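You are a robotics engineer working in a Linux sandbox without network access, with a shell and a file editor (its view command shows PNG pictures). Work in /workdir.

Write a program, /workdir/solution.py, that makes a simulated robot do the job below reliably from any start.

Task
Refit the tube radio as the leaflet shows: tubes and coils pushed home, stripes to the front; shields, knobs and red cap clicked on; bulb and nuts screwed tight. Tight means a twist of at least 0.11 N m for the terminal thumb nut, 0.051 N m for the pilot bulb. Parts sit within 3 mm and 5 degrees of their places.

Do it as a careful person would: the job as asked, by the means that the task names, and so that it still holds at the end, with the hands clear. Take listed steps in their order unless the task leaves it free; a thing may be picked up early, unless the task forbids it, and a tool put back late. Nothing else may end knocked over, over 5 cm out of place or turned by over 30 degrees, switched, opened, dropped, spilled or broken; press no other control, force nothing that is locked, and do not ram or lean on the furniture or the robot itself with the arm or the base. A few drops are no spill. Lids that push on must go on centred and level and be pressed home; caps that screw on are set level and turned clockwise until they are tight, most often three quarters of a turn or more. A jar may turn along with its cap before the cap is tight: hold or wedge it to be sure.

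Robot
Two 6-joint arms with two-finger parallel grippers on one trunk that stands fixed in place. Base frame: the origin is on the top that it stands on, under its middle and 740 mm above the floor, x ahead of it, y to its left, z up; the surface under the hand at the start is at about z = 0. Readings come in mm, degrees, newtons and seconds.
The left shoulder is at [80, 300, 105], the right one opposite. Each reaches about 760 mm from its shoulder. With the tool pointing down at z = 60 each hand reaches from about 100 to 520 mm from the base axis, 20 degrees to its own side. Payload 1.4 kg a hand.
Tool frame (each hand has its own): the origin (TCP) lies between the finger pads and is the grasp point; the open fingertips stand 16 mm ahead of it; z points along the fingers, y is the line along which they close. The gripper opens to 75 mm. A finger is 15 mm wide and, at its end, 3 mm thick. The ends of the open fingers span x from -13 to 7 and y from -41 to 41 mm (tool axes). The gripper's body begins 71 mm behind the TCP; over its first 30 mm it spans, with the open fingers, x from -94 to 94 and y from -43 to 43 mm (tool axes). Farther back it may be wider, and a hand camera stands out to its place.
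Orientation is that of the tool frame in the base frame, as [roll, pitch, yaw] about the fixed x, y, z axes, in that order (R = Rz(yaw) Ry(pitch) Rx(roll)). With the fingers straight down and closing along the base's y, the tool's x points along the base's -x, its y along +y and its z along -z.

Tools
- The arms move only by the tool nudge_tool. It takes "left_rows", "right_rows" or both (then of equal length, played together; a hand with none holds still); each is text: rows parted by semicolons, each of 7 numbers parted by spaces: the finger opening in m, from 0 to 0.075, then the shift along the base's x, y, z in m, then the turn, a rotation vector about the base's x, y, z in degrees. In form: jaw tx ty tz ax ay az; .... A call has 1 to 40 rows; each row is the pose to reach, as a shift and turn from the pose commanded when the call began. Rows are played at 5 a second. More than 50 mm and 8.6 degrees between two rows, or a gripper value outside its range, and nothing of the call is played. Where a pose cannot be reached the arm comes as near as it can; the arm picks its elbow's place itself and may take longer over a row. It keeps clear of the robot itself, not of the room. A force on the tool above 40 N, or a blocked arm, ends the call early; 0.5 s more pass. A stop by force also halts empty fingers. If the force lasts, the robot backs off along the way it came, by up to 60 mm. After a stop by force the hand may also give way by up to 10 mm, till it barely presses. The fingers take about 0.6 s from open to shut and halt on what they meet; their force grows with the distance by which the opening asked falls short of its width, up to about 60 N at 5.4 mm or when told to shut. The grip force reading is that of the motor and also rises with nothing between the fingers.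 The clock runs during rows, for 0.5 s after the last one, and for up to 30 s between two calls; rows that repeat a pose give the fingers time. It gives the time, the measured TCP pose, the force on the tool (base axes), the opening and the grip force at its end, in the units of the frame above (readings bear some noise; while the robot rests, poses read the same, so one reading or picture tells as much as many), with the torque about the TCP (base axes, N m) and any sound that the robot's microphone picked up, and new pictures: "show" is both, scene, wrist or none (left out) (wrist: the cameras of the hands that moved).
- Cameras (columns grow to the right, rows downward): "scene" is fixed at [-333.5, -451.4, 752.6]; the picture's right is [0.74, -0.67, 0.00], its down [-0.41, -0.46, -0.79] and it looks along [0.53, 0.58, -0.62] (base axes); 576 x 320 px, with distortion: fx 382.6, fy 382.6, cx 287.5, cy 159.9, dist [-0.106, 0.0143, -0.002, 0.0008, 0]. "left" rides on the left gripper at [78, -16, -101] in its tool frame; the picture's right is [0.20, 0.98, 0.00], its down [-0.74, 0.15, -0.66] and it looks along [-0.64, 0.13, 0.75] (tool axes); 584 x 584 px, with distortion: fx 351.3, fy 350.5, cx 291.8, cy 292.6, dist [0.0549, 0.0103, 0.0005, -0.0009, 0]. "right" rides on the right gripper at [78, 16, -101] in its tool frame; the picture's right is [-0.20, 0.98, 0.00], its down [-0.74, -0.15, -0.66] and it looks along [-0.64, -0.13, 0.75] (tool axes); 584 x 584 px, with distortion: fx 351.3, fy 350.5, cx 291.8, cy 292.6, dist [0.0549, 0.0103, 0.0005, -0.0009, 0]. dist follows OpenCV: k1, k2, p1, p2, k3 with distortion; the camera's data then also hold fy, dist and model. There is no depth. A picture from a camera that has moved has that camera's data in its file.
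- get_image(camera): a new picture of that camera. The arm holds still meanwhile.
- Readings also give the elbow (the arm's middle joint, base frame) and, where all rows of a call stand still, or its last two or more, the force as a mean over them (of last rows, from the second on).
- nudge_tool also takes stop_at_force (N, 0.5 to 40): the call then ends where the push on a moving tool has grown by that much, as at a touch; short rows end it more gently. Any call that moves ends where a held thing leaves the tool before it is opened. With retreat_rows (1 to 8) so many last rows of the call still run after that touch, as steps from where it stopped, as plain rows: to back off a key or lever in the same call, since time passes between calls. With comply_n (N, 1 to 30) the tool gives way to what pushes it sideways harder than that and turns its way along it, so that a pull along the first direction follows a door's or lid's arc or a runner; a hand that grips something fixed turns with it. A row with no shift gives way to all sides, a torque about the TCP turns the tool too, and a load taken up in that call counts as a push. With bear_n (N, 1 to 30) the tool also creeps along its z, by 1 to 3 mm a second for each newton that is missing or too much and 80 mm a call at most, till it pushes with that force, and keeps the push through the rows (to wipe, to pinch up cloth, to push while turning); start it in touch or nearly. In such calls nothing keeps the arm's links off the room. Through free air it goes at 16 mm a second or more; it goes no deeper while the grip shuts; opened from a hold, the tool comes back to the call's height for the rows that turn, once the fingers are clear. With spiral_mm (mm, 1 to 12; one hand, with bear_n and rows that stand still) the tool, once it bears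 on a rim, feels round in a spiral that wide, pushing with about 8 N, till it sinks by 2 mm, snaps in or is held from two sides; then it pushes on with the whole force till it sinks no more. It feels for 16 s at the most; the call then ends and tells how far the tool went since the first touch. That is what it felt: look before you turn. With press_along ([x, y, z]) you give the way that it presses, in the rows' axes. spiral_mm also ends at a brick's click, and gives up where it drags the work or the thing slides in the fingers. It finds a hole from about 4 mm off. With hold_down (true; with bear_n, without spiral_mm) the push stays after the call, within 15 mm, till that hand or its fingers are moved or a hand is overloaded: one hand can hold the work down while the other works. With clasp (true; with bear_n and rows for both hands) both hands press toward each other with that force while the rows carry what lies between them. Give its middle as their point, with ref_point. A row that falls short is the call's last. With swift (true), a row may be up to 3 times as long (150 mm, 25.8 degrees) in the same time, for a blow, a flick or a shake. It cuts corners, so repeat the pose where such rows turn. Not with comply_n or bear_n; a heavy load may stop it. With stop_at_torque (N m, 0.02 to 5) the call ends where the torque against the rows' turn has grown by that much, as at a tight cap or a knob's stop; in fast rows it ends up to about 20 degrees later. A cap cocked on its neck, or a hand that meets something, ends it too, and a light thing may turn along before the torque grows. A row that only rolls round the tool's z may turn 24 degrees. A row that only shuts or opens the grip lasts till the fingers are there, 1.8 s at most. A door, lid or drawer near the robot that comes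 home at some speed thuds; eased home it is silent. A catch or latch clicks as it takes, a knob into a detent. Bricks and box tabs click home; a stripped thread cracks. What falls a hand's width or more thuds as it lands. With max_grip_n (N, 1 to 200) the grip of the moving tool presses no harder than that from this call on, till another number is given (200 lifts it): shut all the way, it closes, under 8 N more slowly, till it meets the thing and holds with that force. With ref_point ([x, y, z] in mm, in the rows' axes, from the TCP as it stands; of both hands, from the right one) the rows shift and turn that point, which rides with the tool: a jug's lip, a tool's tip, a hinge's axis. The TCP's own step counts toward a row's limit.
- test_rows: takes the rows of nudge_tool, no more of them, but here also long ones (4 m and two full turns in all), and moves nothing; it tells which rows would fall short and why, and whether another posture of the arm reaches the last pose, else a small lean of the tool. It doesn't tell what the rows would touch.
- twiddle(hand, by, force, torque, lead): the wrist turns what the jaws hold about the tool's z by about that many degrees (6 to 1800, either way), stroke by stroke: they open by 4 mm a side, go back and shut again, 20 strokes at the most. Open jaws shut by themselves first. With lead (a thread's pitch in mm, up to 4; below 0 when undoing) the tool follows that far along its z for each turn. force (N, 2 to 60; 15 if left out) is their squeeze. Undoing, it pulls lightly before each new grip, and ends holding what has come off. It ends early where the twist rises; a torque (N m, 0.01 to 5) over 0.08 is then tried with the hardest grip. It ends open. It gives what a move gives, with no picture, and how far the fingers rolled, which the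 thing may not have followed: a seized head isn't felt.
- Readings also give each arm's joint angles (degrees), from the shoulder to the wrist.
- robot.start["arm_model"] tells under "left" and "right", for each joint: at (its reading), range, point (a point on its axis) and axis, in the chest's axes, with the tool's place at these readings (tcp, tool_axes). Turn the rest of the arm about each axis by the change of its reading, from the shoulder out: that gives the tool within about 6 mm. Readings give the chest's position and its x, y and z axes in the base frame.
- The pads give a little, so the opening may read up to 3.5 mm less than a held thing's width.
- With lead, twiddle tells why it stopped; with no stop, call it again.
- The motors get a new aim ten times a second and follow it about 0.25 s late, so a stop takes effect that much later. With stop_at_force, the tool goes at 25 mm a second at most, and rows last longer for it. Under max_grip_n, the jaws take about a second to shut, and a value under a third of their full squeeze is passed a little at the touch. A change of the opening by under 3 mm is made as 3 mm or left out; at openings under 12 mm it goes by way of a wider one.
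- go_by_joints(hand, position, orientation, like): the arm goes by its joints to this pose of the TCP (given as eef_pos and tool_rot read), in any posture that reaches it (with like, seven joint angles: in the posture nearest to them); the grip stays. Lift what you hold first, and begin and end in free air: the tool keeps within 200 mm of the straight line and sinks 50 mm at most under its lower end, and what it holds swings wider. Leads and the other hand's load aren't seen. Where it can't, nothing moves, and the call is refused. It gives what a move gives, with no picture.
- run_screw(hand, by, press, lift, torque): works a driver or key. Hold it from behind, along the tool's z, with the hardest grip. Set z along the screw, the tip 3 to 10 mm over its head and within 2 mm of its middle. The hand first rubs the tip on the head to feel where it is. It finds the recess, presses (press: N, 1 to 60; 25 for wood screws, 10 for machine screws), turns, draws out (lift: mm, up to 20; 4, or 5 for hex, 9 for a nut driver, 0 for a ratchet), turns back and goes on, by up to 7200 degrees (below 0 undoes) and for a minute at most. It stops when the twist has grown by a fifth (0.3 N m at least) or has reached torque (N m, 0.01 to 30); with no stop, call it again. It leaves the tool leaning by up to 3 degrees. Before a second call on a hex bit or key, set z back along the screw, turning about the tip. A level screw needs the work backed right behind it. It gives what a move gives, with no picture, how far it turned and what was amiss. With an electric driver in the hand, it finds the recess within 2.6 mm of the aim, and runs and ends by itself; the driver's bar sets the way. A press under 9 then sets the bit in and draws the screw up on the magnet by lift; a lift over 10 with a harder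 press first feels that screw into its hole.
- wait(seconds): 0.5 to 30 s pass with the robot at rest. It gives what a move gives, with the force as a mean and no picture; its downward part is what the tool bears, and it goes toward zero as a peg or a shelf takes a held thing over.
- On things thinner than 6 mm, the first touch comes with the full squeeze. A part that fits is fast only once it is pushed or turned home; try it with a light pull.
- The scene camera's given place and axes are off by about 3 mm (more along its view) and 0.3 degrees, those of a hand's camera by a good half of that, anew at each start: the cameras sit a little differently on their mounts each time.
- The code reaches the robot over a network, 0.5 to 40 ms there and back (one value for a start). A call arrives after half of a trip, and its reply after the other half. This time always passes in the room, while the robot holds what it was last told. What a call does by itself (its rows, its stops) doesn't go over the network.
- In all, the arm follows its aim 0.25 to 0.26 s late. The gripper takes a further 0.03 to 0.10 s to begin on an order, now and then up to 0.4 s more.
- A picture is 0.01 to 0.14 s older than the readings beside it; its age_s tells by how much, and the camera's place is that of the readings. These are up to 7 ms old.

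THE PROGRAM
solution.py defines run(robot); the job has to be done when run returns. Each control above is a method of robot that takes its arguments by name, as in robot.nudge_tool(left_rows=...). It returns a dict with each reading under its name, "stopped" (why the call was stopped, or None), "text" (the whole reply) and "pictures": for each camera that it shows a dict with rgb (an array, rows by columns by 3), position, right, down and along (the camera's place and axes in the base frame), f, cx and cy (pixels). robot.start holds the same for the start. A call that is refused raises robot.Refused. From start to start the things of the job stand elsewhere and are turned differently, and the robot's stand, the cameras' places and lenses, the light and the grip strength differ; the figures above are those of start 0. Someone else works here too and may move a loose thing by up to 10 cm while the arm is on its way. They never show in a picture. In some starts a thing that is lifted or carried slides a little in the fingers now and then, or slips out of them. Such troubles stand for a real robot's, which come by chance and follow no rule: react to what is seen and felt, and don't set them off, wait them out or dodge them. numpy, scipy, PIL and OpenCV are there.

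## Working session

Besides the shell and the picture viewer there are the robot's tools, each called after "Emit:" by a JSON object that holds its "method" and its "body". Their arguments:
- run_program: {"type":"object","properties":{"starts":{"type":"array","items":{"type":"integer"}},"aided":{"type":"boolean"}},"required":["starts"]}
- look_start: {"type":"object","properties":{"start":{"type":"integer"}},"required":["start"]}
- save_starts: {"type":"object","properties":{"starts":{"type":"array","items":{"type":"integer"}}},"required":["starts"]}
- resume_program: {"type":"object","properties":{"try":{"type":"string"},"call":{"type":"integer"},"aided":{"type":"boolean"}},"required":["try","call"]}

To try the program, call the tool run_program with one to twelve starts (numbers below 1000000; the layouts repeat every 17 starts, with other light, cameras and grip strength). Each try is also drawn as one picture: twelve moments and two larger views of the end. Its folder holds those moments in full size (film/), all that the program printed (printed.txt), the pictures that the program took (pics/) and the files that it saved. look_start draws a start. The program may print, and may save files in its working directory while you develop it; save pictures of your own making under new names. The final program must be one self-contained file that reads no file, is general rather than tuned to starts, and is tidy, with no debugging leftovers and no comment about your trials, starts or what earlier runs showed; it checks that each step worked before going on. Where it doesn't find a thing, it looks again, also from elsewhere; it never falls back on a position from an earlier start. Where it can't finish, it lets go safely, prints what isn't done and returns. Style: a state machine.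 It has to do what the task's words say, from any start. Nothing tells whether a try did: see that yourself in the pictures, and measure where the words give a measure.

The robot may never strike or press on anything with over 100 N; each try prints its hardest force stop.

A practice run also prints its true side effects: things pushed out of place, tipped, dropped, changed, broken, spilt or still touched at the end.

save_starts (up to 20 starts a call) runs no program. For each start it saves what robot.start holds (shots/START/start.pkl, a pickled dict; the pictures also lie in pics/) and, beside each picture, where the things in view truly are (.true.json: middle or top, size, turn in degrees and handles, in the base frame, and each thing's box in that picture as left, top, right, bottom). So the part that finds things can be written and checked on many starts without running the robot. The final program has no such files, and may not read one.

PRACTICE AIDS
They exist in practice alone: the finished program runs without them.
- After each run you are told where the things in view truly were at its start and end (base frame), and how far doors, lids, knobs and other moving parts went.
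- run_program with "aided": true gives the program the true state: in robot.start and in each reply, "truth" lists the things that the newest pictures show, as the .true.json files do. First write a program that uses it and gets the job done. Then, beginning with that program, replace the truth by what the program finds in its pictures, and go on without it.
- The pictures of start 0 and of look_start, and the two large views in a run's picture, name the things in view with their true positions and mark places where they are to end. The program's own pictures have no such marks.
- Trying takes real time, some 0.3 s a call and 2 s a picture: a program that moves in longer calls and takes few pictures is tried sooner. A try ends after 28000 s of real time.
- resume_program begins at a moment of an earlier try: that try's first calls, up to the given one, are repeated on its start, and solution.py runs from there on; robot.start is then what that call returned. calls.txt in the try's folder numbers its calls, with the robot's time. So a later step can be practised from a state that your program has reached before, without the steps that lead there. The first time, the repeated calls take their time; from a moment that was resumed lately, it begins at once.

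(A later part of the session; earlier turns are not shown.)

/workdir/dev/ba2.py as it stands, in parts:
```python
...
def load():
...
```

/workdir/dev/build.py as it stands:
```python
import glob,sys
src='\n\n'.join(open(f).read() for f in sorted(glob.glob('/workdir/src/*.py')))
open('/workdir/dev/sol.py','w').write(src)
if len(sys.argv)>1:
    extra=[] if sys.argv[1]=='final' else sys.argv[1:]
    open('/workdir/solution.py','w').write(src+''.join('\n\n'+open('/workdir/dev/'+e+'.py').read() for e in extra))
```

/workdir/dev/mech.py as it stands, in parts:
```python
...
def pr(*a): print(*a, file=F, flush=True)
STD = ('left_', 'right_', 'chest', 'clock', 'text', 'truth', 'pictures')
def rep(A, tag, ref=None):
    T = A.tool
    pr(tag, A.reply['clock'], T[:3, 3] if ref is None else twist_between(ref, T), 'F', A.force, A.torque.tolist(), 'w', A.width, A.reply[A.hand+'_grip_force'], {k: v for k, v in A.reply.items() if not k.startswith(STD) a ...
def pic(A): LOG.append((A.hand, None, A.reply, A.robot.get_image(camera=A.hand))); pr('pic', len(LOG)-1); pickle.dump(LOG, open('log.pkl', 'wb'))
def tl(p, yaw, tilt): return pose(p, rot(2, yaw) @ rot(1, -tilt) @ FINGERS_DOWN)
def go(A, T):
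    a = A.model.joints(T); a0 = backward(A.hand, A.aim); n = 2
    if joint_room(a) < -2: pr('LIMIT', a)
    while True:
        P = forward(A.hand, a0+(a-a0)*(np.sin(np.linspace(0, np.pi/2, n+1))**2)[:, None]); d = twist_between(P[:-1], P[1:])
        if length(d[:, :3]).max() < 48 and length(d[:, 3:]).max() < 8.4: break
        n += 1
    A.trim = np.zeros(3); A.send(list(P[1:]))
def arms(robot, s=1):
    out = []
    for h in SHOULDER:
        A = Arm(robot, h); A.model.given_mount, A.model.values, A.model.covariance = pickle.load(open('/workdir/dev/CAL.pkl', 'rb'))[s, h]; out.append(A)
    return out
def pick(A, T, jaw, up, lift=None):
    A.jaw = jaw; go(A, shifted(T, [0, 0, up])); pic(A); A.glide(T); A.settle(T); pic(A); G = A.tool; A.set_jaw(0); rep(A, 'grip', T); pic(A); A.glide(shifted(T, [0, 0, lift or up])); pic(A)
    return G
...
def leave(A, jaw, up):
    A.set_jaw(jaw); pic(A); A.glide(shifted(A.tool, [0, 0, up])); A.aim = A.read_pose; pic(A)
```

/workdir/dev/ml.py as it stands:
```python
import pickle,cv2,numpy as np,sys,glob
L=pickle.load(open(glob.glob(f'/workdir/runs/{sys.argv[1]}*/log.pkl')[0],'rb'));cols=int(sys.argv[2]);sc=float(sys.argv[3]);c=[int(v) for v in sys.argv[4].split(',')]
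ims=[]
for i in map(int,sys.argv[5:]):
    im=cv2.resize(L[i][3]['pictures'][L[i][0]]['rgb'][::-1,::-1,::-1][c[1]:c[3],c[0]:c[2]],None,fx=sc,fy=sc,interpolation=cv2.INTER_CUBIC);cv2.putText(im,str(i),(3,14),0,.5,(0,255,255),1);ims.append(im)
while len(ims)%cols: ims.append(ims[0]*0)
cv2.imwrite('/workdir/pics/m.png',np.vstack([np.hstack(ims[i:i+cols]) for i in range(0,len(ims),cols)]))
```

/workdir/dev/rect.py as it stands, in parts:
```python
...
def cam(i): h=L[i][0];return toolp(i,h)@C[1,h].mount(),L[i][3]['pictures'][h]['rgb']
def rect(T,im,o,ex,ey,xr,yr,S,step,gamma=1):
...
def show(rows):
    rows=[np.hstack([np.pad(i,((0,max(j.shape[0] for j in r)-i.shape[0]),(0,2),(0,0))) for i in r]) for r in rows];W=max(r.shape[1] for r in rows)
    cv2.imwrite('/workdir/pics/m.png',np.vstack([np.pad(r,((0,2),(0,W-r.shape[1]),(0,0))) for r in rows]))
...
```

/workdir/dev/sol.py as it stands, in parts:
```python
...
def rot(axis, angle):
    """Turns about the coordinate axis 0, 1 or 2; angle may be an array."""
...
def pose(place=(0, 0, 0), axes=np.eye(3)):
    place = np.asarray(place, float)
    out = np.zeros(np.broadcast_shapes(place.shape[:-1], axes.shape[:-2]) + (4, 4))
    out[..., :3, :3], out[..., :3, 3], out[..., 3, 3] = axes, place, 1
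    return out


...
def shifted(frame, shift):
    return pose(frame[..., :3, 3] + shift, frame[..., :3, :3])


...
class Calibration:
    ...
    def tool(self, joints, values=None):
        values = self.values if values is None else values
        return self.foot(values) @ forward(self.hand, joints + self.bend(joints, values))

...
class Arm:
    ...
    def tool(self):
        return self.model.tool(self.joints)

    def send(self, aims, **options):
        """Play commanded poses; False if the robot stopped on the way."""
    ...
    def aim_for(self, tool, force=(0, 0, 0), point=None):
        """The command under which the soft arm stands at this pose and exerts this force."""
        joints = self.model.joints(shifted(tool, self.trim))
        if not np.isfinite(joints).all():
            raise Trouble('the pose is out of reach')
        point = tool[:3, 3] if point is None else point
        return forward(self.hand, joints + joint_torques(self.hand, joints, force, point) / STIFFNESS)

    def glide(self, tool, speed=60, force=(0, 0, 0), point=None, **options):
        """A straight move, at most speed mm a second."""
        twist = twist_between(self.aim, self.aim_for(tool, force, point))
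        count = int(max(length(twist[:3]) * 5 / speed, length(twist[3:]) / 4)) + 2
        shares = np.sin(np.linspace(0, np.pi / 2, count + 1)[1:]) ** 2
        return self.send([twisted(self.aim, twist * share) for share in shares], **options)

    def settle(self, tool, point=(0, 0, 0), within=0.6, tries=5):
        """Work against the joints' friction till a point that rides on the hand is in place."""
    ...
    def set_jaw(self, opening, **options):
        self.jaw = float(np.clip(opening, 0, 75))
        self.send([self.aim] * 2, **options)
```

```bash
cd /workdir/dev; python3 - <<'E'
import json
for c in ('scene','left','right'):
    t=json.load(open(f'/workdir/shots/1/pics/000_{c}.true.json'))
    print(c, json.dumps(t)[:1800] if c=='scene' else '')
E
cat ../runs/008_start1/printed.txt | tail -c 3000
```

```text
scene {"time_s": 0.0, "things": [{"name": "terminal thumb nut", "centre": [542.0, 453.0, 7.0], "size": [22.0, 22.0, 14.0], "yaw": 67.0, "tilt": 0, "foot_top_z": [0.0, 14.0], "box": [242, 121, 248, 127]}, {"name": "terminal thumb nut", "centre": [83.0, 487.0, 7.0], "size": [22.0, 22.0, 14.0], "yaw": -76.0, "tilt": 0, "foot_top_z": [0.0, 14.0], "box": [129, 167, 137, 174]}, {"name": "pilot bulb", "centre": [235.0, -122.0, 8.0], "size": [15.0, 15.0, 30.0], "yaw": 73.0, "tilt": 90, "foot_top_z": [0.0, 15.0], "box": [303, 234, 312, 244]}, {"name": "red bulb cap", "centre": [344.0, -388.0, 14.0], "size": [27.0, 27.0, 39.0], "yaw": 7.0, "tilt": 90, "foot_top_z": [0.0, 27.0], "box": [415, 256, 430, 274]}, {"name": "red coil", "centre": [359.0, -177.0, 41.0], "size": [36.0, 36.0, 70.0], "yaw": -91.0, "tilt": 0, "foot_top_z": [6.0, 76.0]}, {"name": "yellow coil", "centre": [480.0, -286.0, 17.0], "size": [36.0, 36.0, 70.0], "yaw": -89.0, "tilt": 89, "foot_top_z":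 [-7.0, 41.0], "box": [398, 209, 421, 229]}, {"name": "blue coil", "centre": [360.0, -117.0, 41.0], "size": [36.0, 36.0, 70.0], "yaw": -91.0, "tilt": 0, "foot_top_z": [6.0, 76.0], "box": [329, 190, 343, 214]}, {"name": "slim tube", "centre": [279.0, 474.0, 50.0], "size": [28.0, 28.0, 88.0], "yaw": -97.0, "tilt": 0, "foot_top_z": [6.0, 94.0], "box": [178, 130, 188, 147]}, {"name": "slim tube", "centre": [270.0, 405.0, 50.0], "size": [28.0, 28.0, 88.0], "yaw": -97.0, "tilt": 0, "foot_top_z": [6.0, 94.0], "box": [188, 134, 199, 156]}, {"name": "tube shield", "centre": [99.0, -10.0, 20.0], "size": [40.0, 40.0, 82.0], "yaw": 110.0, "tilt": 90, "foot_top_z": [0.0, 40.0], "box": [220, 229, 255, 253]}, {"name": "tube shield", "centre": [104.0, 129.0, 20.0], "size": [40.0, 40.0, 82.0], "yaw": -37.0, "tilt": 90, "foot_top_z": [0.0, 40.0],
left 
right 
```

```bash
cd /workdir/dev; python3 - <<'E'
import pickle
seen={}
for r in ('006_start1',):
    L=pickle.load(open(f'/workdir/runs/{r}/log.pkl','rb'))
    for e in L:
        for t in e[3].get('truth',[]) or []:
            seen[(t.get('name'),tuple(t.get('middle',t.get('top',[]))))]=t
for k,t in seen.items(): print({a:b for a,b in t.items() if a not in('box','boxes')})
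L=pickle.load(open(f'/workdir/runs/008_start1/log.pkl','rb'))
print(L[6][2]['text'])
E
python3 ml.py 008 4 1.3 150,130,430,400 1 2 4 5 6 8 9 21
```

```text
{'name': 'terminal thumb nut', 'centre': [83.0, 487.0, 7.0], 'size': [22.0, 22.0, 14.0], 'yaw': -76.0, 'tilt': 0, 'foot_top_z': [0.0, 14.0]}
{'name': 'pilot bulb', 'centre': [235.0, -122.0, 8.0], 'size': [15.0, 15.0, 30.0], 'yaw': 73.0, 'tilt': 90, 'foot_top_z': [0.0, 15.0]}
{'name': 'red bulb cap', 'centre': [437.0, -408.0, 14.0], 'size': [27.0, 27.0, 39.0], 'yaw': 87.0, 'tilt': 90, 'foot_top_z': [-5.0, 32.0]}
{'name': 'red coil', 'centre': [359.0, -177.0, 41.0], 'size': [36.0, 36.0, 70.0], 'yaw': -91.0, 'tilt': 0, 'foot_top_z': [6.0, 76.0]}
{'name': 'yellow coil', 'centre': [480.0, -286.0, 17.0], 'size': [36.0, 36.0, 70.0], 'yaw': -89.0, 'tilt': 89, 'foot_top_z': [-7.0, 41.0]}
{'name': 'blue coil', 'centre': [360.0, -117.0, 41.0], 'size': [36.0, 36.0, 70.0], 'yaw': -91.0, 'tilt': 0, 'foot_top_z': [6.0, 76.0]}
{'name': 'slim tube', 'centre': [270.0, 405.0, 50.0], 'size': [28.0, 28.0, 88.0], 'yaw': -97.0, 'tilt': 0, 'foot_top_z': [6.0, 94.0]}
{'name': 'tube shield', 'centre': [104.0, 129.0, 20.0], 'size': [40.0, 40.0, 82.0], 'yaw': -37.0, 'tilt': 90, 'foot_top_z': [0.0, 40.0]}
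{'name': 'power tube', 'centre': [336.0, 362.0, 62.0], 'size': [41.0, 40.0, 111.0], 'yaw': -97.0, 'tilt': 0, 'foot_top_z': [6.0, 117.0]}
{'name': 'rectifier tube', 'centre': [344.0, 431.0, 63.0], 'size': [47.0, 46.0, 114.0], 'yaw': -97.0, 'tilt': 0, 'foot_top_z': [6.0, 120.0]}
{'name': 'coil holder', 'centre': [359.0, -202.0, 10.0], 'size': [230.0, 64.0, 20.0], 'yaw': -91.0, 'tilt': 0, 'foot_top_z': [0.0, 20.0]}
{'name': 'tube holder', 'centre': [309.0, 435.0, 10.0], 'size': [210.0, 130.0, 20.0], 'yaw': -97.0, 'tilt': 0, 'foot_top_z': [0.0, 20.0]}
{'name': 'large knob', 'centre': [422.0, 15.0, 10.0], 'size': [37.0, 37.0, 20.0], 'yaw': -144.0, 'tilt': 0, 'foot_top_z': [0.0, 20.0]}
{'name': 'small knob', 'centre': [282.0, -182.0, 10.0], 'size': [25.0, 25.0, 20.0], 'yaw': 164.0, 'tilt': 0, 'foot_top_z': [0.0, 20.0]}
{'name': 'radio chassis', 'centre': [275.0, 110.0, 53.0], 'size': [360.0, 210.0, 106.0], 'yaw': -90.0, 'tilt': 0, 'foot_top_z': [0.0, 106.0]}
{'name': 'speaker', 'centre': [580.0, -450.0, 80.0], 'size': [88.0, 95.0, 160.0], 'yaw': -102.0, 'tilt': 0, 'foot_top_z': [0.0, 160.0]}
{'name': 'leaflet', 'centre': [564.0, 109.0, 133.0], 'size': [420.0, 193.0, 265.0], 'yaw': -90.0, 'tilt': 0, 'foot_top_z': [0.0, 265.0]}
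clock: 111.1
left_eef_pos: [206.2, 251.8, 100.0]
left_tool_rot: [177.7, -2.8, 29.3]
left_ft_force: [0.9, 0.1, 0.1]
left_mean force: [0.02, 0.44, -0.07]
left_ft_torque: [0.02, -0.02, 0.02]
left_width: 0.3
left_grip_force: 0.0
left_joint angles: [34.8, -36.5, 0.0, 135.6, 77.6, 91.5, -116.1]
left_elbow: [-53.1, 378.0, 317.1]
right_eef_pos: [397.3, -296.8, 119.2]
right_tool_rot: [179.8, -1.9, 179.9]
right_ft_force: [-0.2, -0.3, -0.4]
right_mean force: [0.05, 0.05, -0.18]
right_ft_torque: [-0.01, 0.0, 0.01]
right_width: 75.0
right_grip_force: 0.0
right_joint angles: [0.4, 26.4, 0.0, 73.7, 81.8, 89.8, 0.5]
right_elbow: [196.9, -299.2, 342.0]
chest position: [0.1, -0.0, 105.0]
chest axes: [[1.0, 0.0, 0.0], [0.0, 1.0, 0.0], [0.0, 0.0, 1.0]]
fingers rolled: 111.0
strokes: 3
stopped: the grip shut on nothing
```

View /workdir/pics/m.png

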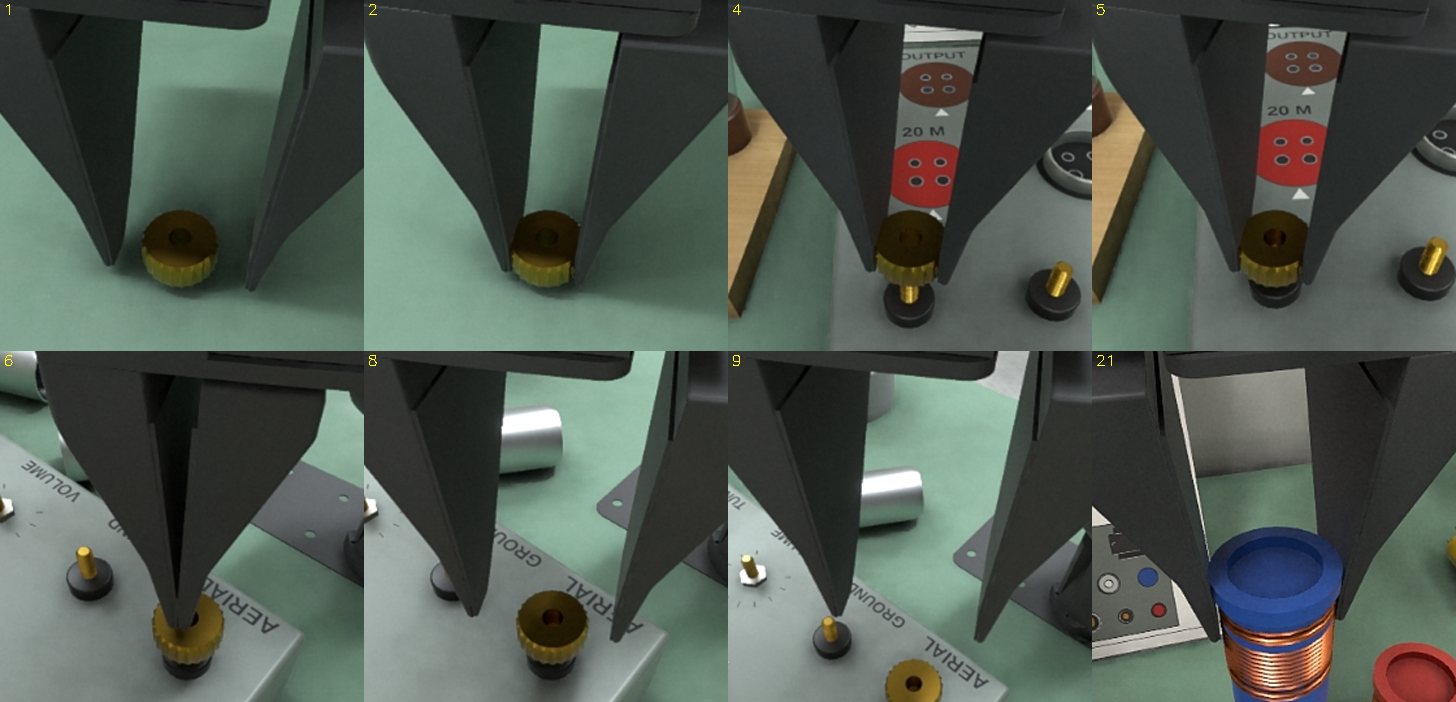

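```bash
cd /workdir/dev; sed -i "s/STD = ('left_', 'right_',/STD = ('left', 'right',/" mech.py; cat >> mech.py <<'E'
def tru(A, name):
    pic(A)
    for t in LOG[-1][3].get('truth', []) or []:
        if name in t['name']: pr('   TRUE', t['name'], t['centre'], t['yaw'], t['tilt'], t['foot_top_z'], {k: v for k, v in t.items() if k not in ('name','centre','yaw','tilt','foot_top_z','size','box')} or '')
def lower(A, T, above, to, step=3):
    S = shifted(T, [0, 0, above]); A.glide(S, 40); A.settle(S); rep(A, 'over', T); pic(A)
    z = above
    while z > to:
        z = max(to, z-step); A.glide(shifted(T, [0, 0, z])); rep(A, f'down {z}', T)
        if A.tool[2, 3]-T[2, 3]-z > 3.5: break
def shove(A, T, forces):
    for f in forces:
        z = A.tool[2, 3]-T[2, 3]; A.glide(shifted(T, [0, 0, z]), 20, (0, 0, -f)); rep(A, f'press {f}', T)
    A.glide(A.tool); rep(A, 'relax', T)
def spun(T, a): return pose(T[:3, 3], rot(2, a) @ T[:3, :3])
def sweep(A, T, a0, a1, force=0, step=8, **o):
    n = int(abs(a1-a0)/step)+1
    return A.send([A.aim_for(spun(T, a), (0, 0, -force)) for a in np.linspace(a0, a1, n+1)[1:]], **o)
def screw(A, T, name, lo, hi, strokes, jaw, grip, a=0, part=40):
    for s in range(strokes):
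        T = pose(np.r_[T[:2, 3], A.tool[2, 3]], T[:3, :3])
        while a > lo:
            b = max(lo, a-part); sweep(A, T, a, b, 3); a = b; rep(A, f'turn {a}', spun(T, a))
            if A.torque[2] > 0.25: break
        tru(A, name)
        if A.torque[2] > 0.25 or s == strokes-1: break
        A.glide(spun(T, a)); A.set_jaw(jaw); sweep(A, T, a, hi); a = hi; A.settle(spun(T, a)); A.set_jaw(0, max_grip_n=grip); rep(A, 'regrip', spun(T, a))
E
cat > ex7.py <<'E'
def run(robot):
    L, R = arms(robot); C = np.array([275, 110, 50.])
    L.glide(shifted(L.tool, [-40, 0, 40])); go(L, tl([83, 487, 120], 83, 0))
    pick(L, tl([83, 487, 19], 83, 0), 40, 35, 100)
    T = tl(C+[-70, 152, 5+19], -15, 0); go(L, shifted(T, [0, 0, 50])); lower(L, T, 18, 0); tru(L, 'nut')
    screw(L, T, 'nut', -90, 90, 7, 34, 60)
    leave(L, 40, 60); tru(L, 'nut'); go(L, tl([200, 330, 200], 0, 25))
    pr('KNOB'); go(R, tl([282, -182, 120], 90, 0)); pick(R, tl([282, -182, 19], 100, 0), 45, 35, 110)
    T = tl(C+[-70, -88, 3+19], 60, 0); go(R, shifted(T, [0, 0, 55])); lower(R, T, 18, 0); tru(R, 'small'); shove(R, T, [6, 9, 12, 16, 20, 25, 30]); leave(R, 45, 70); tru(R, 'small')
    pr('COIL'); pick(R, tl([360, -117, 68], -1, 10), 55, 50, 75)
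    T = tl(C+[-4, -140, 48], 0, 10); go(R, shifted(T, [0, 0, 50])); lower(R, T, 18, 0); tru(R, 'blue'); shove(R, T, [6, 9, 12, 16, 20, 25, 30]); leave(R, 55, 60); tru(R, 'blue')
    go(R, tl([250, -250, 160], 0, 20))
    pr('SLIM'); pick(L, tl([270, 405, 74], -27, 30), 50, 60, 120)
    T = tl(C+[-4, 70, 54], -20, 30); go(L, shifted(T, [0, 0, 90])); lower(L, T, 18, 0); tru(L, 'slim'); shove(L, T, [6, 9, 12, 16, 20, 25, 30]); leave(L, 50, 90); tru(L, 'slim')
    pr('POWER'); pick(L, tl([336, 362, 82], -27, 30), 62, 80, 140)
    T = tl(C+[64, 130, 62], -20, 30); go(L, shifted(T, [0, 0, 110])); lower(L, T, 18, 0); tru(L, 'power'); shove(L, T, [6, 9, 12, 16, 20, 25, 30]); leave(L, 62, 90); tru(L, 'power')
E
python3 build.py mech ex7
```

```text
(no output)
```

Emit:
{"method": "run_program", "body": {"starts": [1], "aided": true}}

```text
start 1: the program ran to its end; ended at 302 s after 240 calls; force stops 0; side effects: none; picture: runs/009_start1/film.png
truly, at the start (base frame, mm): terminal thumb nut middle [542.0, 453.0, 7.0], turned 67.0 degrees; terminal thumb nut middle [83.0, 487.0, 7.0], turned -76.0 degrees; pilot bulb middle [235.0, -122.0, 8.0], turned 73.0 degrees; red bulb cap middle [344.0, -388.0, 14.0], turned 7.0 degrees; red coil middle [359.0, -177.0, 41.0], turned -91.0 degrees; yellow coil middle [480.0, -286.0, 17.0], turned -89.0 degrees; blue coil middle [360.0, -117.0, 41.0], turned -91.0 degrees; slim tube middle [279.0, 474.0, 50.0], turned -97.0 degrees; slim tube middle [270.0, 405.0, 50.0], turned -97.0 degrees; tube shield middle [99.0, -10.0, 20.0], turned 110.0 degrees; tube shield middle [104.0, 129.0, 20.0], turned -37.0 degrees; power tube middle [352.0, 501.0, 62.0], turned -97.0 degrees; power tube middle [336.0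, 362.0, 62.0], turned -97.0 degrees; rectifier tube middle [344.0, 431.0, 63.0], turned -97.0 degrees; tube holder middle [309.0, 435.0, 10.0], turned -97.0 degrees; coil holder middle [359.0, -202.0, 10.0], turned -91.0 degrees
truly, at the end (base frame, mm): terminal thumb nut middle [542.0, 453.0, 7.0], turned 67.0 degrees; terminal thumb nut middle [207.0, 262.0, 66.0], turned 98.0 degrees; red bulb cap middle [344.0, -388.0, 14.0], turned 7.0 degrees; large knob middle [422.0, 15.0, 10.0], turned -144.0 degrees; small knob middle [218.0, 35.0, 62.0], turned -153.0 degrees; red coil middle [359.0, -177.0, 41.0], turned -91.0 degrees; yellow coil middle [480.0, -286.0, 17.0], turned -89.0 degrees; slim tube middle [278.0, 475.0, 50.0], turned -98.0 degrees; slim tube middle [273.0, 180.0, 80.0], turned -90.0 degrees; tube shield middle [99.0, -10.0, 20.0], turned 110.0 degrees; tube shield middle [104.0, 129.0, 20.0], turned -37.0 degrees; power tube middle [352.0, 500.0, 62.0], turned -98.0 degrees; power tube middle [335.0, 240.0, 106.0], turned -90.0 degrees; rectifier tube middle [342.0, 431.0, 63.0], turned -97.0 degrees; coil holder middle [359.0, -202.0, 10.0], turned -91.0 degrees; radio chassis middle [275.0, 110.0, 53.0], turned -90.0 degrees
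```

```bash
cd /workdir; grep -v '^pic' runs/009*/log.txt | tr -s ' ' | cut -c1-170
```

```text
grip 10.4 [-0.2 -0.4 -0.5 -0. -0.1 -0.3] F [ 0.1 1.6 -0.5] [0.03, -0.02, 0.02] w 19.2 56.9 
over 20.8 [-0. 0.2 17.6 0.1 0. 0. ] F [ 0.9 0.4 -0.1] [0.02, 0.0, -0.02] w 19.2 56.2 
down 15 21.7 [ 0.3 -0.3 14.4 0.1 -0.1 0. ] F [ 1. -0.4 -0.2] [0.02, -0.01, -0.04] w 19.2 56.6 
down 12 22.7 [ 0.5 -0.5 13.6 0. -0.3 0. ] F [-0.1 0.9 3.2] [0.03, -0.04, -0.02] w 19.2 57.4 
down 9 23.6 [ 0.4 -0.5 13.5 -0.1 -0.6 0.1] F [ 1.1 -0.1 7.3] [0.0, 0.04, 0.0] w 19.2 57.5 
 TRUE terminal thumb nut [542.0, 453.0, 7.0] 67.0 0 [0.0, 14.0] 
 TRUE terminal thumb nut [209.0, 261.0, 77.0] -173.0 1 [69.0, 84.0] 
turn -40 25.4 [-0.4 -1.1 0.2 -0.3 0.1 0.4] F [1.1 0.6 3.1] [0.03, 0.05, 0.03] w 19.2 57.3 
turn -80 27.1 [-0.2 0.5 -1.1 0.3 0.2 0.4] F [1.9 0.1 0.3] [-0.02, -0.01, 0.07] w 19.2 56.8 
turn -90 28.1 [-0.2 0.8 -2.4 0.1 0.2 0.5] F [-1.3 0.1 -1.6] [0.02, -0.09, 0.05] w 19.2 56.7 
 TRUE terminal thumb nut [542.0, 453.0, 7.0] 67.0 0 [0.0, 14.0] 
 TRUE terminal thumb nut [207.0, 261.0, 74.0] 97.0 0 [67.0, 81.0] 
regrip 38.3 [ 0.1 -0.1 0. -0. -0.2 -0.2] F [-0.7 -0.9 -1.3] [0.04, -0.07, 0.0] w 18.9 56.8 
turn 50 40.1 [ 0.1 0. -0.7 -0.3 0.3 0.7] F [ 0.2 -0.9 1.4] [0.24, 0.09, 0.06] w 18.9 57.3 
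turn 10 41.8 [ 0.2 0.1 -0.5 -0. 0.2 0.4] F [-2.8 2.4 0.5] [-0.14, -0.05, 0.1] w 18.9 56.7 
turn -30 43.5 [ 0.2 -0.1 -0.5 -0.2 0.4 0.9] F [-0.2 -0.7 -0.3] [0.2, -0.27, 0.06] w 18.9 56.9 
turn -70 45.3 [-0.1 -0. -0.9 -0.3 0.2 0.6] F [-2.3 -0.4 0.5] [0.03, 0.0, 0.13] w 18.9 56.8 
turn -90 46.4 [ 0.1 -0.3 -1. -0.4 0.3 0.8] F [ 0.4 -0.3 2.2] [0.06, 0.06, 0.07] w 18.9 56.8 
 TRUE terminal thumb nut [542.0, 453.0, 7.0] 67.0 0 [0.0, 14.0] 
 TRUE terminal thumb nut [207.0, 262.0, 69.0] -82.0 0 [62.0, 76.0] 
regrip 56.7 [ 0.3 0.4 0.7 -0. -0.4 -0.3] F [ 1.3 -0.3 -1.3] [0.05, 0.07, -0.01] w 18.9 57.1 
turn 50 58.5 [ 0.6 1.1 -0.5 -0.4 -0.1 1. ] F [-3.2 -1. -0.3] [0.15, -0.08, 0.1] w 18.9 56.8 
turn 10 60.3 [ 0.6 0.3 -0.5 -0.7 -0.2 0.7] F [ 3.4 -1.1 4.4] [0.1, 0.12, 0.09] w 18.9 57.4 
turn -30 62.0 [ 0.3 -0.2 -0.7 -0.5 0.1 0.6] F [-2.1 -0.5 1.6] [0.0, -0.06, 0.08] w 18.9 56.9 
turn -70 63.8 [ 0.2 -0.7 -1. -0.5 0.6 0.9] F [0.8 0.4 1.3] [0.01, -0.11, 0.08] w 18.9 57.3 
turn -90 64.9 [-0.2 -0.7 -0.9 -0.4 0.5 0.7] F [1.9 0.2 0.4] [-0.12, -0.02, 0.07] w 18.9 56.9 
 TRUE terminal thumb nut [542.0, 453.0, 7.0] 67.0 0 [0.0, 14.0] 
 TRUE terminal thumb nut [207.0, 262.0, 68.0] 98.0 0 [61.0, 75.0] 
regrip 78.0 [-0. -0.3 -0.7 0.1 -0.1 0.1] F [-0.3 0.4 0.5] [0.07, 0.09, 0.02] w 18.9 57.1 
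turn 50 79.7 [-0.1 -0. -0.4 0.2 -0.2 0.6] F [-1.1 1.9 2.7] [-0.14, 0.01, 0.05] w 18.9 57.5 
turn 10 81.5 [ 0. -0.1 -0.7 -0.2 -0.1 0.8] F [ 2.6 -0.5 3. ] [0.02, -0.08, 0.11] w 18.9 56.9 
turn -30 83.2 [ 0.1 -0.8 -0.8 0.3 0.2 0.7] F [1.9 1. 1.8] [-0.15, 0.09, 0.05] w 18.9 56.7 
turn -70 84.9 [ 0.2 -0.6 -1. 0. 0.2 0.8] F [1.3 0.8 2.2] [-0.04, 0.09, 0.04] w 18.9 56.6 
turn -90 86.3 [ 0.1 -0.1 -1.1 0. 0.3 0.6] F [-1.8 -0.4 -0.7] [0.01, -0.09, 0.1] w 18.9 56.8 
 TRUE terminal thumb nut [542.0, 453.0, 7.0] 67.0 0 [0.0, 14.0] 
 TRUE terminal thumb nut [207.0, 262.0, 68.0] -82.0 0 [61.0, 75.0] 
regrip 97.5 [ 0.2 0.1 0. 0.1 -0.1 -0.1] F [ 0.5 -0.2 0.5] [0.04, -0.03, 0.02] w 18.9 57.6 
turn 50 99.2 [ 0.4 0.4 -0.5 -0.1 -0.3 0.8] F [-3.8 0.3 1.7] [0.07, -0.14, 0.09] w 18.9 56.6 
turn 10 101.0 [ 0.5 -0.4 -0.7 -0.2 -0.4 0.7] F [1.1 0.5 3.9] [-0.02, 0.02, 0.07] w 18.9 57.3 
turn -30 102.7 [ 0.5 0.2 -0.7 -0.2 0.1 0.9] F [ 3.6 -4.3 3.4] [0.2, 0.08, 0.12] w 18.9 56.7 
turn -70 104.4 [ 0.1 -0.4 -0.8 -0.3 0.3 0.9] F [ 0.7 -0.2 2.9] [0.09, -0.33, 0.04] w 18.9 57.0 
turn -90 105.6 [-0.3 -0.8 -0.8 -0.1 0.2 0.6] F [2.4 0.1 2.7] [0.08, 0.1, 0.07] w 18.9 57.1 
 TRUE terminal thumb nut [542.0, 453.0, 7.0] 67.0 0 [0.0, 14.0] 
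 TRUE terminal thumb nut [207.0, 262.0, 67.0] 98.0 0 [60.0, 74.0] 
regrip 114.2 [ 0.2 0.9 -0.4 0. -0.2 -0.2] F [ 1.4 -0.4 -0.1] [0.01, 0.05, 0.02] w 18.9 56.6 
turn 50 115.9 [ 0.8 1. -0.5 -0.1 -0.4 0.9] F [-2.8 0.4 0.7] [0.17, -0.04, 0.08] w 18.9 57.2 
turn 10 117.6 [ 0.8 0. -0.6 -0.5 -0.3 0.7] F [-1.7 2.6 1.2] [-0.28, -0.02, 0.1] w 18.9 57.6 
turn -30 119.4 [ 1. -0.7 -0.9 -0.3 0. 0.8] F [0.1 0.2 2.1] [-0.04, -0.09, 0.06] w 18.9 57.0 
turn -70 121.1 [ 0. -1.2 -0.9 -0.2 -0.1 0.8] F [ 4.6 -1.1 3.8] [-0.11, 0.29, 0.03] w 18.9 57.1 
turn -90 122.2 [-0.2 -1.1 -0.8 -0.2 0.1 0.7] F [1.5 2.3 2.5] [-0.08, 0.0, -0.02] w 18.9 57.1 
 TRUE terminal thumb nut [542.0, 453.0, 7.0] 67.0 0 [0.0, 14.0] 
 TRUE terminal thumb nut [207.0, 262.0, 67.0] -82.0 0 [60.0, 74.0] 
regrip 132.8 [ 0.1 0.2 -0.2 -0.1 -0.1 -0.2] F [-0.5 -0.5 1.2] [0.03, 0.04, -0.03] w 18.9 57.1 
turn 50 134.6 [ 0.5 0.1 -0.8 -0.1 0.1 0.4] F [-1.8 1.1 1.7] [-0.14, -0.09, 0.08] w 18.9 56.9 
turn 10 136.3 [ 0.3 0.1 -0.8 -0.3 -0.2 0.8] F [ 1.1 -0.5 3.8] [0.09, 0.09, 0.07] w 18.9 57.1 
turn -30 138.1 [ 0.5 -0.7 -0.9 0. 0. 0.7] F [4.5 0.9 4.8] [-0.11, 0.26, 0.05] w 18.9 56.8 
turn -70 139.9 [ 0.2 -0.7 -0.7 -0.3 0.2 0.5] F [0. 2.9 3.5] [-0.04, 0.12, 0.1] w 18.9 56.4 
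turn -90 141.0 [ 0.2 -0.2 -1.2 -0.5 0.5 0.6] F [ 0. -0.2 2.2] [-0.02, -0.22, 0.06] w 18.9 57.1 
 TRUE terminal thumb nut [542.0, 453.0, 7.0] 67.0 0 [0.0, 14.0] 
 TRUE terminal thumb nut [207.0, 262.0, 66.0] 98.0 0 [59.0, 73.0] 
 TRUE terminal thumb nut [542.0, 453.0, 7.0] 67.0 0 [0.0, 14.0] 
 TRUE terminal thumb nut [207.0, 262.0, 66.0] 98.0 0 [59.0, 73.0] 
KNOB
grip 161.1 [-0.3 0. 0.9 0.1 0.1 -0.1] F [ 0. -0.6 -0.3] [-0.02, -0.01, -0.01] w 24.0 56.4 
over 169.6 [-0. 0.1 18.1 0.1 -0.1 -0.1] F [ 0. -0.7 -0.2] [-0.03, 0.01, 0.02] w 24.0 56.9 
down 15 170.6 [ 0.1 1. 16.5 0.4 -0.1 -0.1] F [0.9 1.4 0.9] [-0.01, 0.02, -0.03] w 24.0 56.9 
down 12 171.6 [-0.2 0.7 13.8 0.4 -0.1 -0.1] F [ 0.4 0.3 -0.6] [-0.02, 0.03, 0.0] w 24.0 56.6 
down 9 172.5 [-0.1 0.8 12.7 0.5 -0.2 -0.1] F [0.7 1.5 2.7] [0.0, 0.0, 0.01] w 24.0 57.5 
 TRUE small knob [207.0, 23.0, 76.0] 124.0 1 [66.0, 86.0] 
press 6 173.9 [-0.4 0.9 12.2 0.4 -0.1 -0.1] F [1. 0.7 6.2] [-0.01, 0.03, 0.0] w 24.0 56.4 
press 9 175.0 [-0.5 1. 11.9 0.3 -0. -0.1] F [ 1.4 3.9 10.7] [-0.17, 0.02, 0.01] w 24.0 57.1 
press 12 176.2 [-0.8 1.4 11.2 0.1 0.1 0. ] F [-0.7 -1.3 11.6] [-0.09, 0.0, 0.01] w 24.0 57.1 
press 16 177.5 [-0.8 1.4 10.9 0.3 -0. -0.1] F [ 1.5 1.6 17.3] [-0.14, -0.02, 0.0] w 24.0 56.8 
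press 20 178.8 [-1. 1.3 10.3 0. 0.1 0. ] F [-1.2 -1.4 18.2] [-0.14, -0.01, 0.02] w 24.0 57.3 
press 25 180.2 [-1.2 1.1 9.5 0.3 0.1 0. ] F [ 1. 0.8 24.1] [-0.28, -0.02, 0.01] w 24.0 57.1 
press 30 181.6 [-2.1 0.1 5.6 -0.5 0.5 0.1] F [ 0.1 -2. 27.2] [-0.18, -0.08, 0.0] w 24.0 56.6 
relax 183.3 [-1.1 1. 12.7 0.5 -0.4 0.2] F [ 0.4 -1.9 2.6] [-0.05, 0.07, 0.06] w 24.0 57.6 
 TRUE small knob [218.0, 35.0, 62.0] -153.0 84 [45.0, 79.0] 
COIL
grip 193.5 [ 0.4 0.5 -0.4 0.4 -0.1 0. ] F [ 0.1 -0.3 1.2] [-0.02, 0.04, 0.06] w 33.9 57.3 
over 203.3 [-0.1 0.5 19.2 0.2 0.3 0.1] F [0.3 1. 0.5] [0.01, 0.05, 0.01] w 33.9 57.2 
down 15 204.3 [-0. 0.3 15.5 0.1 0.3 0.1] F [0.6 1.4 0.2] [0.02, 0.03, 0.0] w 33.9 56.7 
down 12 205.2 [ 0.2 0.8 13.2 0.2 0.3 0.1] F [0.8 0.5 0.4] [0.0, 0.0, -0.03] w 33.9 56.8 
down 9 206.2 [ 0.2 0.8 13.2 0.2 0.3 0.1] F [1.1 1.4 3.1] [-0.06, 0.05, -0.03] w 33.9 57.6 
 TRUE blue coil [270.0, -29.0, 85.0] -89.0 1 [50.0, 120.0] 
press 6 207.7 [-0.1 0.5 12.6 0.3 0.3 0.1] F [2.5 2.6 5.6] [-0.03, 0.0, 0.02] w 33.9 57.1 
press 9 208.8 [-0. 0.2 12.1 0.3 0.4 0.1] F [-3.4 -1.7 7. ] [0.0, -0.06, -0.01] w 33.9 57.2 
press 12 209.9 [-0.3 -0. 11.8 0.3 0.5 -0. ] F [-0.8 0.6 10.3] [0.01, -0.09, 0.0] w 33.9 57.4 
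press 16 211.3 [-0.3 0.1 11.3 0.3 0.6 0. ] F [ 0.9 0.9 12.8] [-0.04, -0.03, -0.01] w 33.9 56.8 
press 20 212.6 [-0.5 -0. 10.8 0.2 0.7 -0.1] F [-1.3 -0.2 17.3] [0.0, -0.04, -0.06] w 33.9 56.5 
press 25 213.9 [-1.9 -1.5 8.7 -0. 0.9 -0.1] F [ 1.7 0.2 24.6] [-0.12, 0.24, 0.04] w 33.9 57.1 
press 30 215.5 [-2.5 -1.5 4.7 -0.2 1.3 -0. ] F [ 0.6 -0.3 26.2] [-0.22, 0.28, 0.01] w 33.9 57.3 
relax 217.4 [-0.7 -0.1 12.6 1.1 0.6 0.1] F [-1. -1.2 1.7] [-0.07, -0.01, -0.02] w 33.9 57.1 
 TRUE blue coil [270.0, -30.0, 85.0] -90.0 0 [50.0, 120.0] 
SLIM
grip 228.7 [ 0.2 0.2 0.3 0.2 -0.3 -0.1] F [0.6 1.1 0.3] [0.04, 0.01, 0.04] w 25.8 57.0 
over 239.2 [-0.3 -0.1 17.1 0.2 0.1 -0.1] F [ 0.9 -0.3 -0.5] [0.01, 0.02, 0.03] w 25.8 57.1 
down 15 240.2 [ 0.3 -0.4 16.2 0.1 0. -0.1] F [ 0.6 -0.5 0.2] [0.02, -0.01, 0.05] w 25.8 57.2 
down 12 241.1 [ 0.9 0.2 12.9 0.1 0. -0.1] F [ 1.3 -2.6 1.9] [-0.03, 0.0, 0.02] w 25.8 57.3 
down 9 242.1 [ 1.1 0.7 11.2 0.1 -0.1 0.1] F [ 1.4 -1.2 4.2] [0.03, 0.01, 0.06] w 25.8 57.2 
down 6 243.0 [ 1. 0.5 9.7 0.1 -0.1 0.1] F [ 0. -0.9 5. ] [0.16, 0.18, 0.0] w 25.8 57.2 
 TRUE slim tube [279.0, 474.0, 50.0] -97.0 0 [6.0, 94.0] 
 TRUE slim tube [273.0, 180.0, 90.0] -90.0 1 [46.0, 135.0] 
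press 6 245.1 [ 0. 0.5 8.8 -0. 0. 0.1] F [ 1.8 -2.2 6.8] [0.08, 0.06, 0.04] w 25.8 57.0 
press 9 246.6 [ 0. -0.4 4.8 0.1 0.9 -0.1] F [ 0.5 -0.3 6.1] [0.05, -0.03, -0.04] w 25.8 56.6 
press 12 248.2 [-1. 0.3 3. -0.1 0.7 -0. ] F [ 0.1 -0.3 11.5] [0.08, 0.07, -0.03] w 25.8 56.5 
press 16 249.9 [-3.2 0.5 0. -0.1 1.3 -0.1] F [ 0.7 -0.1 14.2] [0.07, 0.02, -0.04] w 25.8 56.9 
press 20 251.7 [-3.6 -0.1 -5.6 0.3 1.6 -0.1] F [ 1.1 -0.8 15.9] [0.08, -0.03, -0.02] w 25.8 57.3 {'heard': 'snap'}
press 25 253.6 [-6.3 0.5 -8.2 0. 1.8 -0.3] F [ 0.6 -2.3 24.4] [0.3, 0.16, 0.01] w 25.8 57.3 
press 30 255.5 [-7.4 0.2 -9.1 -0.2 2. -0.4] F [-0.5 -1.6 28.7] [0.35, 0.22, 0.04] w 25.8 56.8 
relax 258.2 [-0. -1.4 -0.9 -0.4 -0.1 -0.3] F [-2.2 1.9 3.5] [0.13, 0.1, 0.02] w 25.8 57.0 
 TRUE slim tube [279.0, 474.0, 50.0] -97.0 0 [6.0, 94.0] 
 TRUE slim tube [273.0, 180.0, 80.0] -90.0 0 [36.0, 124.0] 
POWER
grip 272.4 [ 0.5 -1. -1.5 0.7 -2.7 -0. ] F [-0.3 -0.4 2.6] [0.06, -0.06, -0.01] w 39.9 57.2 
over 280.2 [-0.1 0.5 18.1 0. 0.1 0.3] F [2.4 0. 2.1] [0.01, 0.05, -0.12] w 39.9 56.5 
down 15 281.2 [-1.1 0.7 14.2 0.1 0.2 0.2] F [ 0.7 -0.5 0.1] [0.0, 0.06, 0.01] w 39.9 56.8 
down 12 282.1 [-0.6 0.5 12.8 0. 0.1 0.2] F [ 1.8 -0.6 2. ] [0.06, 0.07, 0.01] w 39.9 57.0 
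down 9 283.1 [-0.7 0.6 12.6 -0. -0.3 0.2] F [ 1.2 -1.5 2.8] [0.09, 0.17, 0.01] w 39.9 56.6 
 TRUE power tube [352.0, 500.0, 62.0] -98.0 0 [6.0, 117.0] 
 TRUE power tube [337.0, 241.0, 106.0] -90.0 3 [49.0, 163.0] 
press 6 285.1 [-1.4 0.7 11.8 -0. -0. 0.1] F [0.2 0.1 7.7] [0.0, 0.07, 0.01] w 39.9 56.9 
press 9 286.6 [-1.6 0.7 11.2 -0. 0.2 0.2] F [-2.2 -0.2 6. ] [0.08, -0.04, -0.07] w 39.6 56.6 
press 12 288.1 [-2.1 1.1 10.6 0.1 0.6 0.3] F [-1.7 -0.9 10.6] [0.04, 0.05, 0.0] w 39.6 57.6 
press 16 289.9 [-3.8 1.1 9.1 0.1 0.8 0.3] F [-0.3 0. 16.5] [0.09, 0.07, -0.05] w 39.6 56.7 
press 20 291.6 [-4.7 1.7 6.5 0.3 0.9 0.4] F [ 0.5 -0.3 17.5] [0.07, 0.01, -0.05] w 39.6 57.2 
press 25 293.5 [-7. 1.8 3.5 0.3 1.4 0. ] F [-1.4 -0.6 24.1] [0.1, 0.03, 0.01] w 39.6 56.5 
press 30 295.5 [-8. 1.5 2.4 0.1 1.4 0. ] F [-1.9 0.7 31.4] [0.13, 0.1, -0.04] w 39.6 56.9 
relax 298.5 [-2.7 0.6 11.9 -0.3 -1.2 0.1] F [-2.2 -0.2 2. ] [0.07, 0.04, -0.01] w 39.6 57.1 
 TRUE power tube [352.0, 500.0, 62.0] -98.0 0 [6.0, 117.0] 
 TRUE power tube [335.0, 240.0, 106.0] -90.0 0 [50.0, 161.0] 
```

```bash
cd /workdir/dev; cat rect.py; sed -n 1,40p ba.py; cat ex4.py | head -40
```

```text
from sol import *
import pickle,ba
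np.set_printoptions(precision=2,suppress=True,linewidth=170)
def rd(r,h): return pose(r[h+'_eef_pos'],Rotation.from_euler('xyz',r[h+'_tool_rot'],degrees=True).as_matrix())
C={}
for (s,h),(M,v,cov) in pickle.load(open('CAL.pkl','rb')).items(): C[s,h]=Calibration(h,M);C[s,h].values=v;C[s,h].covariance=cov
L=pickle.load(open('/workdir/runs/006_start1/log.pkl','rb'))
def toolp(i,h): return C[1,h].tool(backward(h,rd(L[i][2],h)))
def cam(i): h=L[i][0];return toolp(i,h)@C[1,h].mount(),L[i][3]['pictures'][h]['rgb']
def rect(T,im,o,ex,ey,xr,yr,S,step,gamma=1):
    v,u=np.mgrid[0:int((yr[1]-yr[0])*S),0:int((xr[1]-xr[0])*S)];P=o+(xr[0]+u/S)[...,None]*ex+(yr[1]-v/S)[...,None]*ey
    r=(255*(ba.ortho(im,T[:3,:3],T[:3,3],P)/255)**gamma).astype(np.uint8)[...,::-1].copy();g=r.copy()
    for x in range(-400,400,step):
        a=int(round((x-xr[0])*S));b=int(round((yr[1]-x)*S));cv2.line(g,(a,0),(a,2000),(255,255,0),1);cv2.line(g,(0,b),(2000,b),(255,255,0),1)
    r=cv2.addWeighted(r,.75,g,.25,0)
    for x in range(-400,400,step*2):
        cv2.putText(r,str(x),(int((x-xr[0])*S)-8,10),0,.35,(0,255,255));cv2.putText(r,str(x),(0,int((yr[1]-x)*S)+3),0,.35,(0,255,255))
    return r
def show(rows):
    rows=[np.hstack([np.pad(i,((0,max(j.shape[0] for j in r)-i.shape[0]),(0,2),(0,0))) for i in r]) for r in rows];W=max(r.shape[1] for r in rows)
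    cv2.imwrite('/workdir/pics/m.png',np.vstack([np.pad(r,((0,2),(0,W-r.shape[1]),(0,0))) for r in rows]))
if __name__=='__main__':
    ims=[]
    for i in range(30,38): print(i,(inverse(toolp(i,'left'))@cam(i)[0])[:3,3])
    for i,o,ex,ey in ((30,[0,-40,0],0,2),(33,[0,40,0],0,2),(34,[0,40,0],0,2),(34,[0,0,0],0,2),(35,[0,0,0],1,2),(32,[-44,0,0],1,2),(37,[0,0,-70],0,1),(30,[0,-16,0],0,2)):
        T=toolp(i,'left');ims.append(rect(*cam(i),placed(T,o),T[:3,ex],-T[:3,ey],(-130,100) if ex==0 else (-100,100),(-30,230) if ey==2 else (-110,110),2,10,.55))
    show([ims[:4],ims[4:]])
import pickle,cv2,numpy as np
from kin import *
from scipy.optimize import least_squares
np.set_printoptions(precision=2,suppress=True,linewidth=160)
K=np.array([[351.3,0,291.8],[0,350.5,292.6],[0,0,1]]);D=np.array([0.0549,0.0103,0.0005,-0.0009,0])
def proj(P,R,c):
    q=(P-c)@R;z=np.maximum(q[...,2],1);x=q[...,0]/z;y=q[...,1]/z;r=x*x+y*y;k=1+D[0]*r+D[1]*r*r
    return np.stack([K[0,0]*(x*k+2*D[2]*x*y+D[3]*(r+2*x*x))+K[0,2],K[1,1]*(y*k+D[2]*(r+2*y*y)+2*D[3]*x*y)+K[1,2]],-1)
def grid(S,z=0,X=115,Y=190):
    v,u=np.mgrid[0:2*X*S+1,0:2*Y*S+1];return np.stack([X-v/S,Y-u/S,u*0+z],-1)
def ortho(im,R,c,G):
    uv=proj(G,R,c).astype(np.float32);return cv2.remap(im,uv[...,0],uv[...,1],cv2.INTER_CUBIC if im.ndim==3 else cv2.INTER_LINEAR)
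def load():
    V=[]
    for s,C in ((10,(325,110,42)),(1,(275,110,42))):
        L=pickle.load(open(f'/workdir/runs/004_start{s}/log.pkl','rb'))
        for h in SY:
            l=[x for x in L if x[0]==h]
            st=np.array([x[3]['pictures'][h]['rgb'] for x in l[:30]]).astype(np.float32)
            m=(np.percentile(st.max(-1),80,axis=0)>100)&(np.percentile(st.max(-1)-st.min(-1),90,axis=0)>22)
            m=cv2.erode(cv2.morphologyEx(m.astype(np.uint8),cv2.MORPH_CLOSE,np.ones((25,25))),np.ones((7,7)))
            for x in l[:30]:
                p=x[3]['pictures'][h];R=np.array([p['right'],p['down'],p['along']]).T
                V.append(dict(s=s,h=h,im=p['rgb'],m=m,R0=R,c0=p['position'],R=R,c=p['position']-C,C=C,cmd=x[1],r={k:v for k,v in x[2].items() if k.startswith(h)}))
    return V
def pnp(P,uv,R,c):
    f=lambda x:(proj(P,Rotation.from_rotvec(x[:3]).as_matrix()@R,c+x[3:]*100)-uv).ravel()
    r=least_squares(f,np.zeros(6),loss='cauchy',f_scale=.5);return Rotation.from_rotvec(r.x[:3]).as_matrix()@R,c+r.x[3:]*100,np.hypot(*r.fun.reshape(-1,2).T)
def back(uv,R,c):
    n=cv2.undistortPoints(uv.reshape(-1,1,2).astype(float),K,D).reshape(-1,2);d=np.c_[n,np.ones(len(n))]@R.T
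    return c-d*(c[2]/d[:,2:])
if __name__=='__main__':
    V=load();S=2;G=grid(S);sift=cv2.SIFT_create()
    g=lambda o:cv2.cvtColor(o,cv2.COLOR_RGB2GRAY)
    inner=((abs(G[...,0])<100)&(abs(G[...,1])<175)&~((G[...,0]>25)&(G[...,1]<-60))).astype(np.uint8)
    toP=lambda p:np.c_[115-p[:,1]/S,190-p[:,0]/S,p[:,0]*0]
    def mosaic(V,G):
        A=np.array([np.where(ortho(v['m'],v['R'],v['c'],G)[...,None]>0,ortho(v['im'],v['R'],v['c'],G),np.nan).astype(np.float16) for v in V])
        return np.nan_to_num(np.stack([np.nanmedian(A[...,i].astype(np.float32),0) for i in range(3)],-1)).astype(np.uint8)
    ref=ortho(V[40-6]['im'],V[34]['R'],V[34]['c'],G)
VIEWS = [('left', [83, 487, 60], 83, 0), ('left', [83, 487, 45], 120, 0), ('left', [83, 490, 70], 20, 30),
 ('left', [230, 470, 180], 20, 20), ('left', [270, 405, 160], -7, 15), ('left', [336, 362, 165], -7, 25), ('left', [344, 431, 165], -7, 30), ('left', [344, 431, 200], -7, 30),
 ('left', [320, 320, 165], 83, 30), ('left', [330, 520, 165], -40, 25), ('left', [230, 300, 200], -20, 20), ('left', [104, 129, 120], -75, 0), ('left', [104, 129, 120], -127, 0), ('left', [104, 129, 120], -20, 0), ('left', [230, 300, 200], 0, 20),
 ('right', [344, -388, 75], 0, 0), ('right', [344, -388, 60], 83, 0), ('right', [344, -388, 65], -83, 20), ('right', [470, -286, 85], 0, 10), ('right', [480, -286, 85], 70, 10), ('right', [480, -286, 85], -70, 10),
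 ('right', [359, -177, 125], 0, 0), ('right', [359, -177, 125], 0, 30), ('right', [282, -182, 110], 0, 0), ('right', [282, -182, 60], 0, 0), ('right', [282, -182, 70], 0, 30), ('right', [235, -125, 70], 90, 0), ('right', [235, -125, 45], 90, 0), ('right', [235, -135, 75], -10, 20), ('right', [235, -250, 200], 0, 20)]
def run(robot):
    E = Ex(robot)
    E.lin('left', [-30, 0, 60], 4)
    for h, p, y, t in VIEWS:
        E.to(h, p, tool(y, t)); E.pic(h)
    E.to('right', [300, -130, 250], tool(90, 45))
    for a5 in (-115, -70, -25, 20, 65, 110):
        E.go('left', np.array([-40, 5, -12, -6, 0, a5])); E.pic('right')
    E.to('right', [280, -200, 260], tool(90, 45))
    for a5 in (90, 0):
        E.go('left', np.array([-20, -5, 0, -6, -70, a5])); E.pic('right')
    E.save()
if __name__ == '__main__':
    for h, p, y, t in VIEWS:
        a = ik(h, np.array(p, float), tool(y, t))
        if a is None or np.any(a < LO) or np.any(a > HI): print(h, p, y, t, a)
```

```bash
cd /workdir/dev; python3 - <<'E'
from rect import *
ims=[]
for i,o in ((26,[233,-122,7.5]),(11,[102,129,20]),(19,[478,-286,17]),(15,[435,-408,13])):
    ims.append(rect(*cam(i),np.array(o,float),np.array([0,-1.,0]),np.array([1.,0,0]),(-60,60),(-60,60),3,20,.8))
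show([ims])
E
```

```text
(no output)
```

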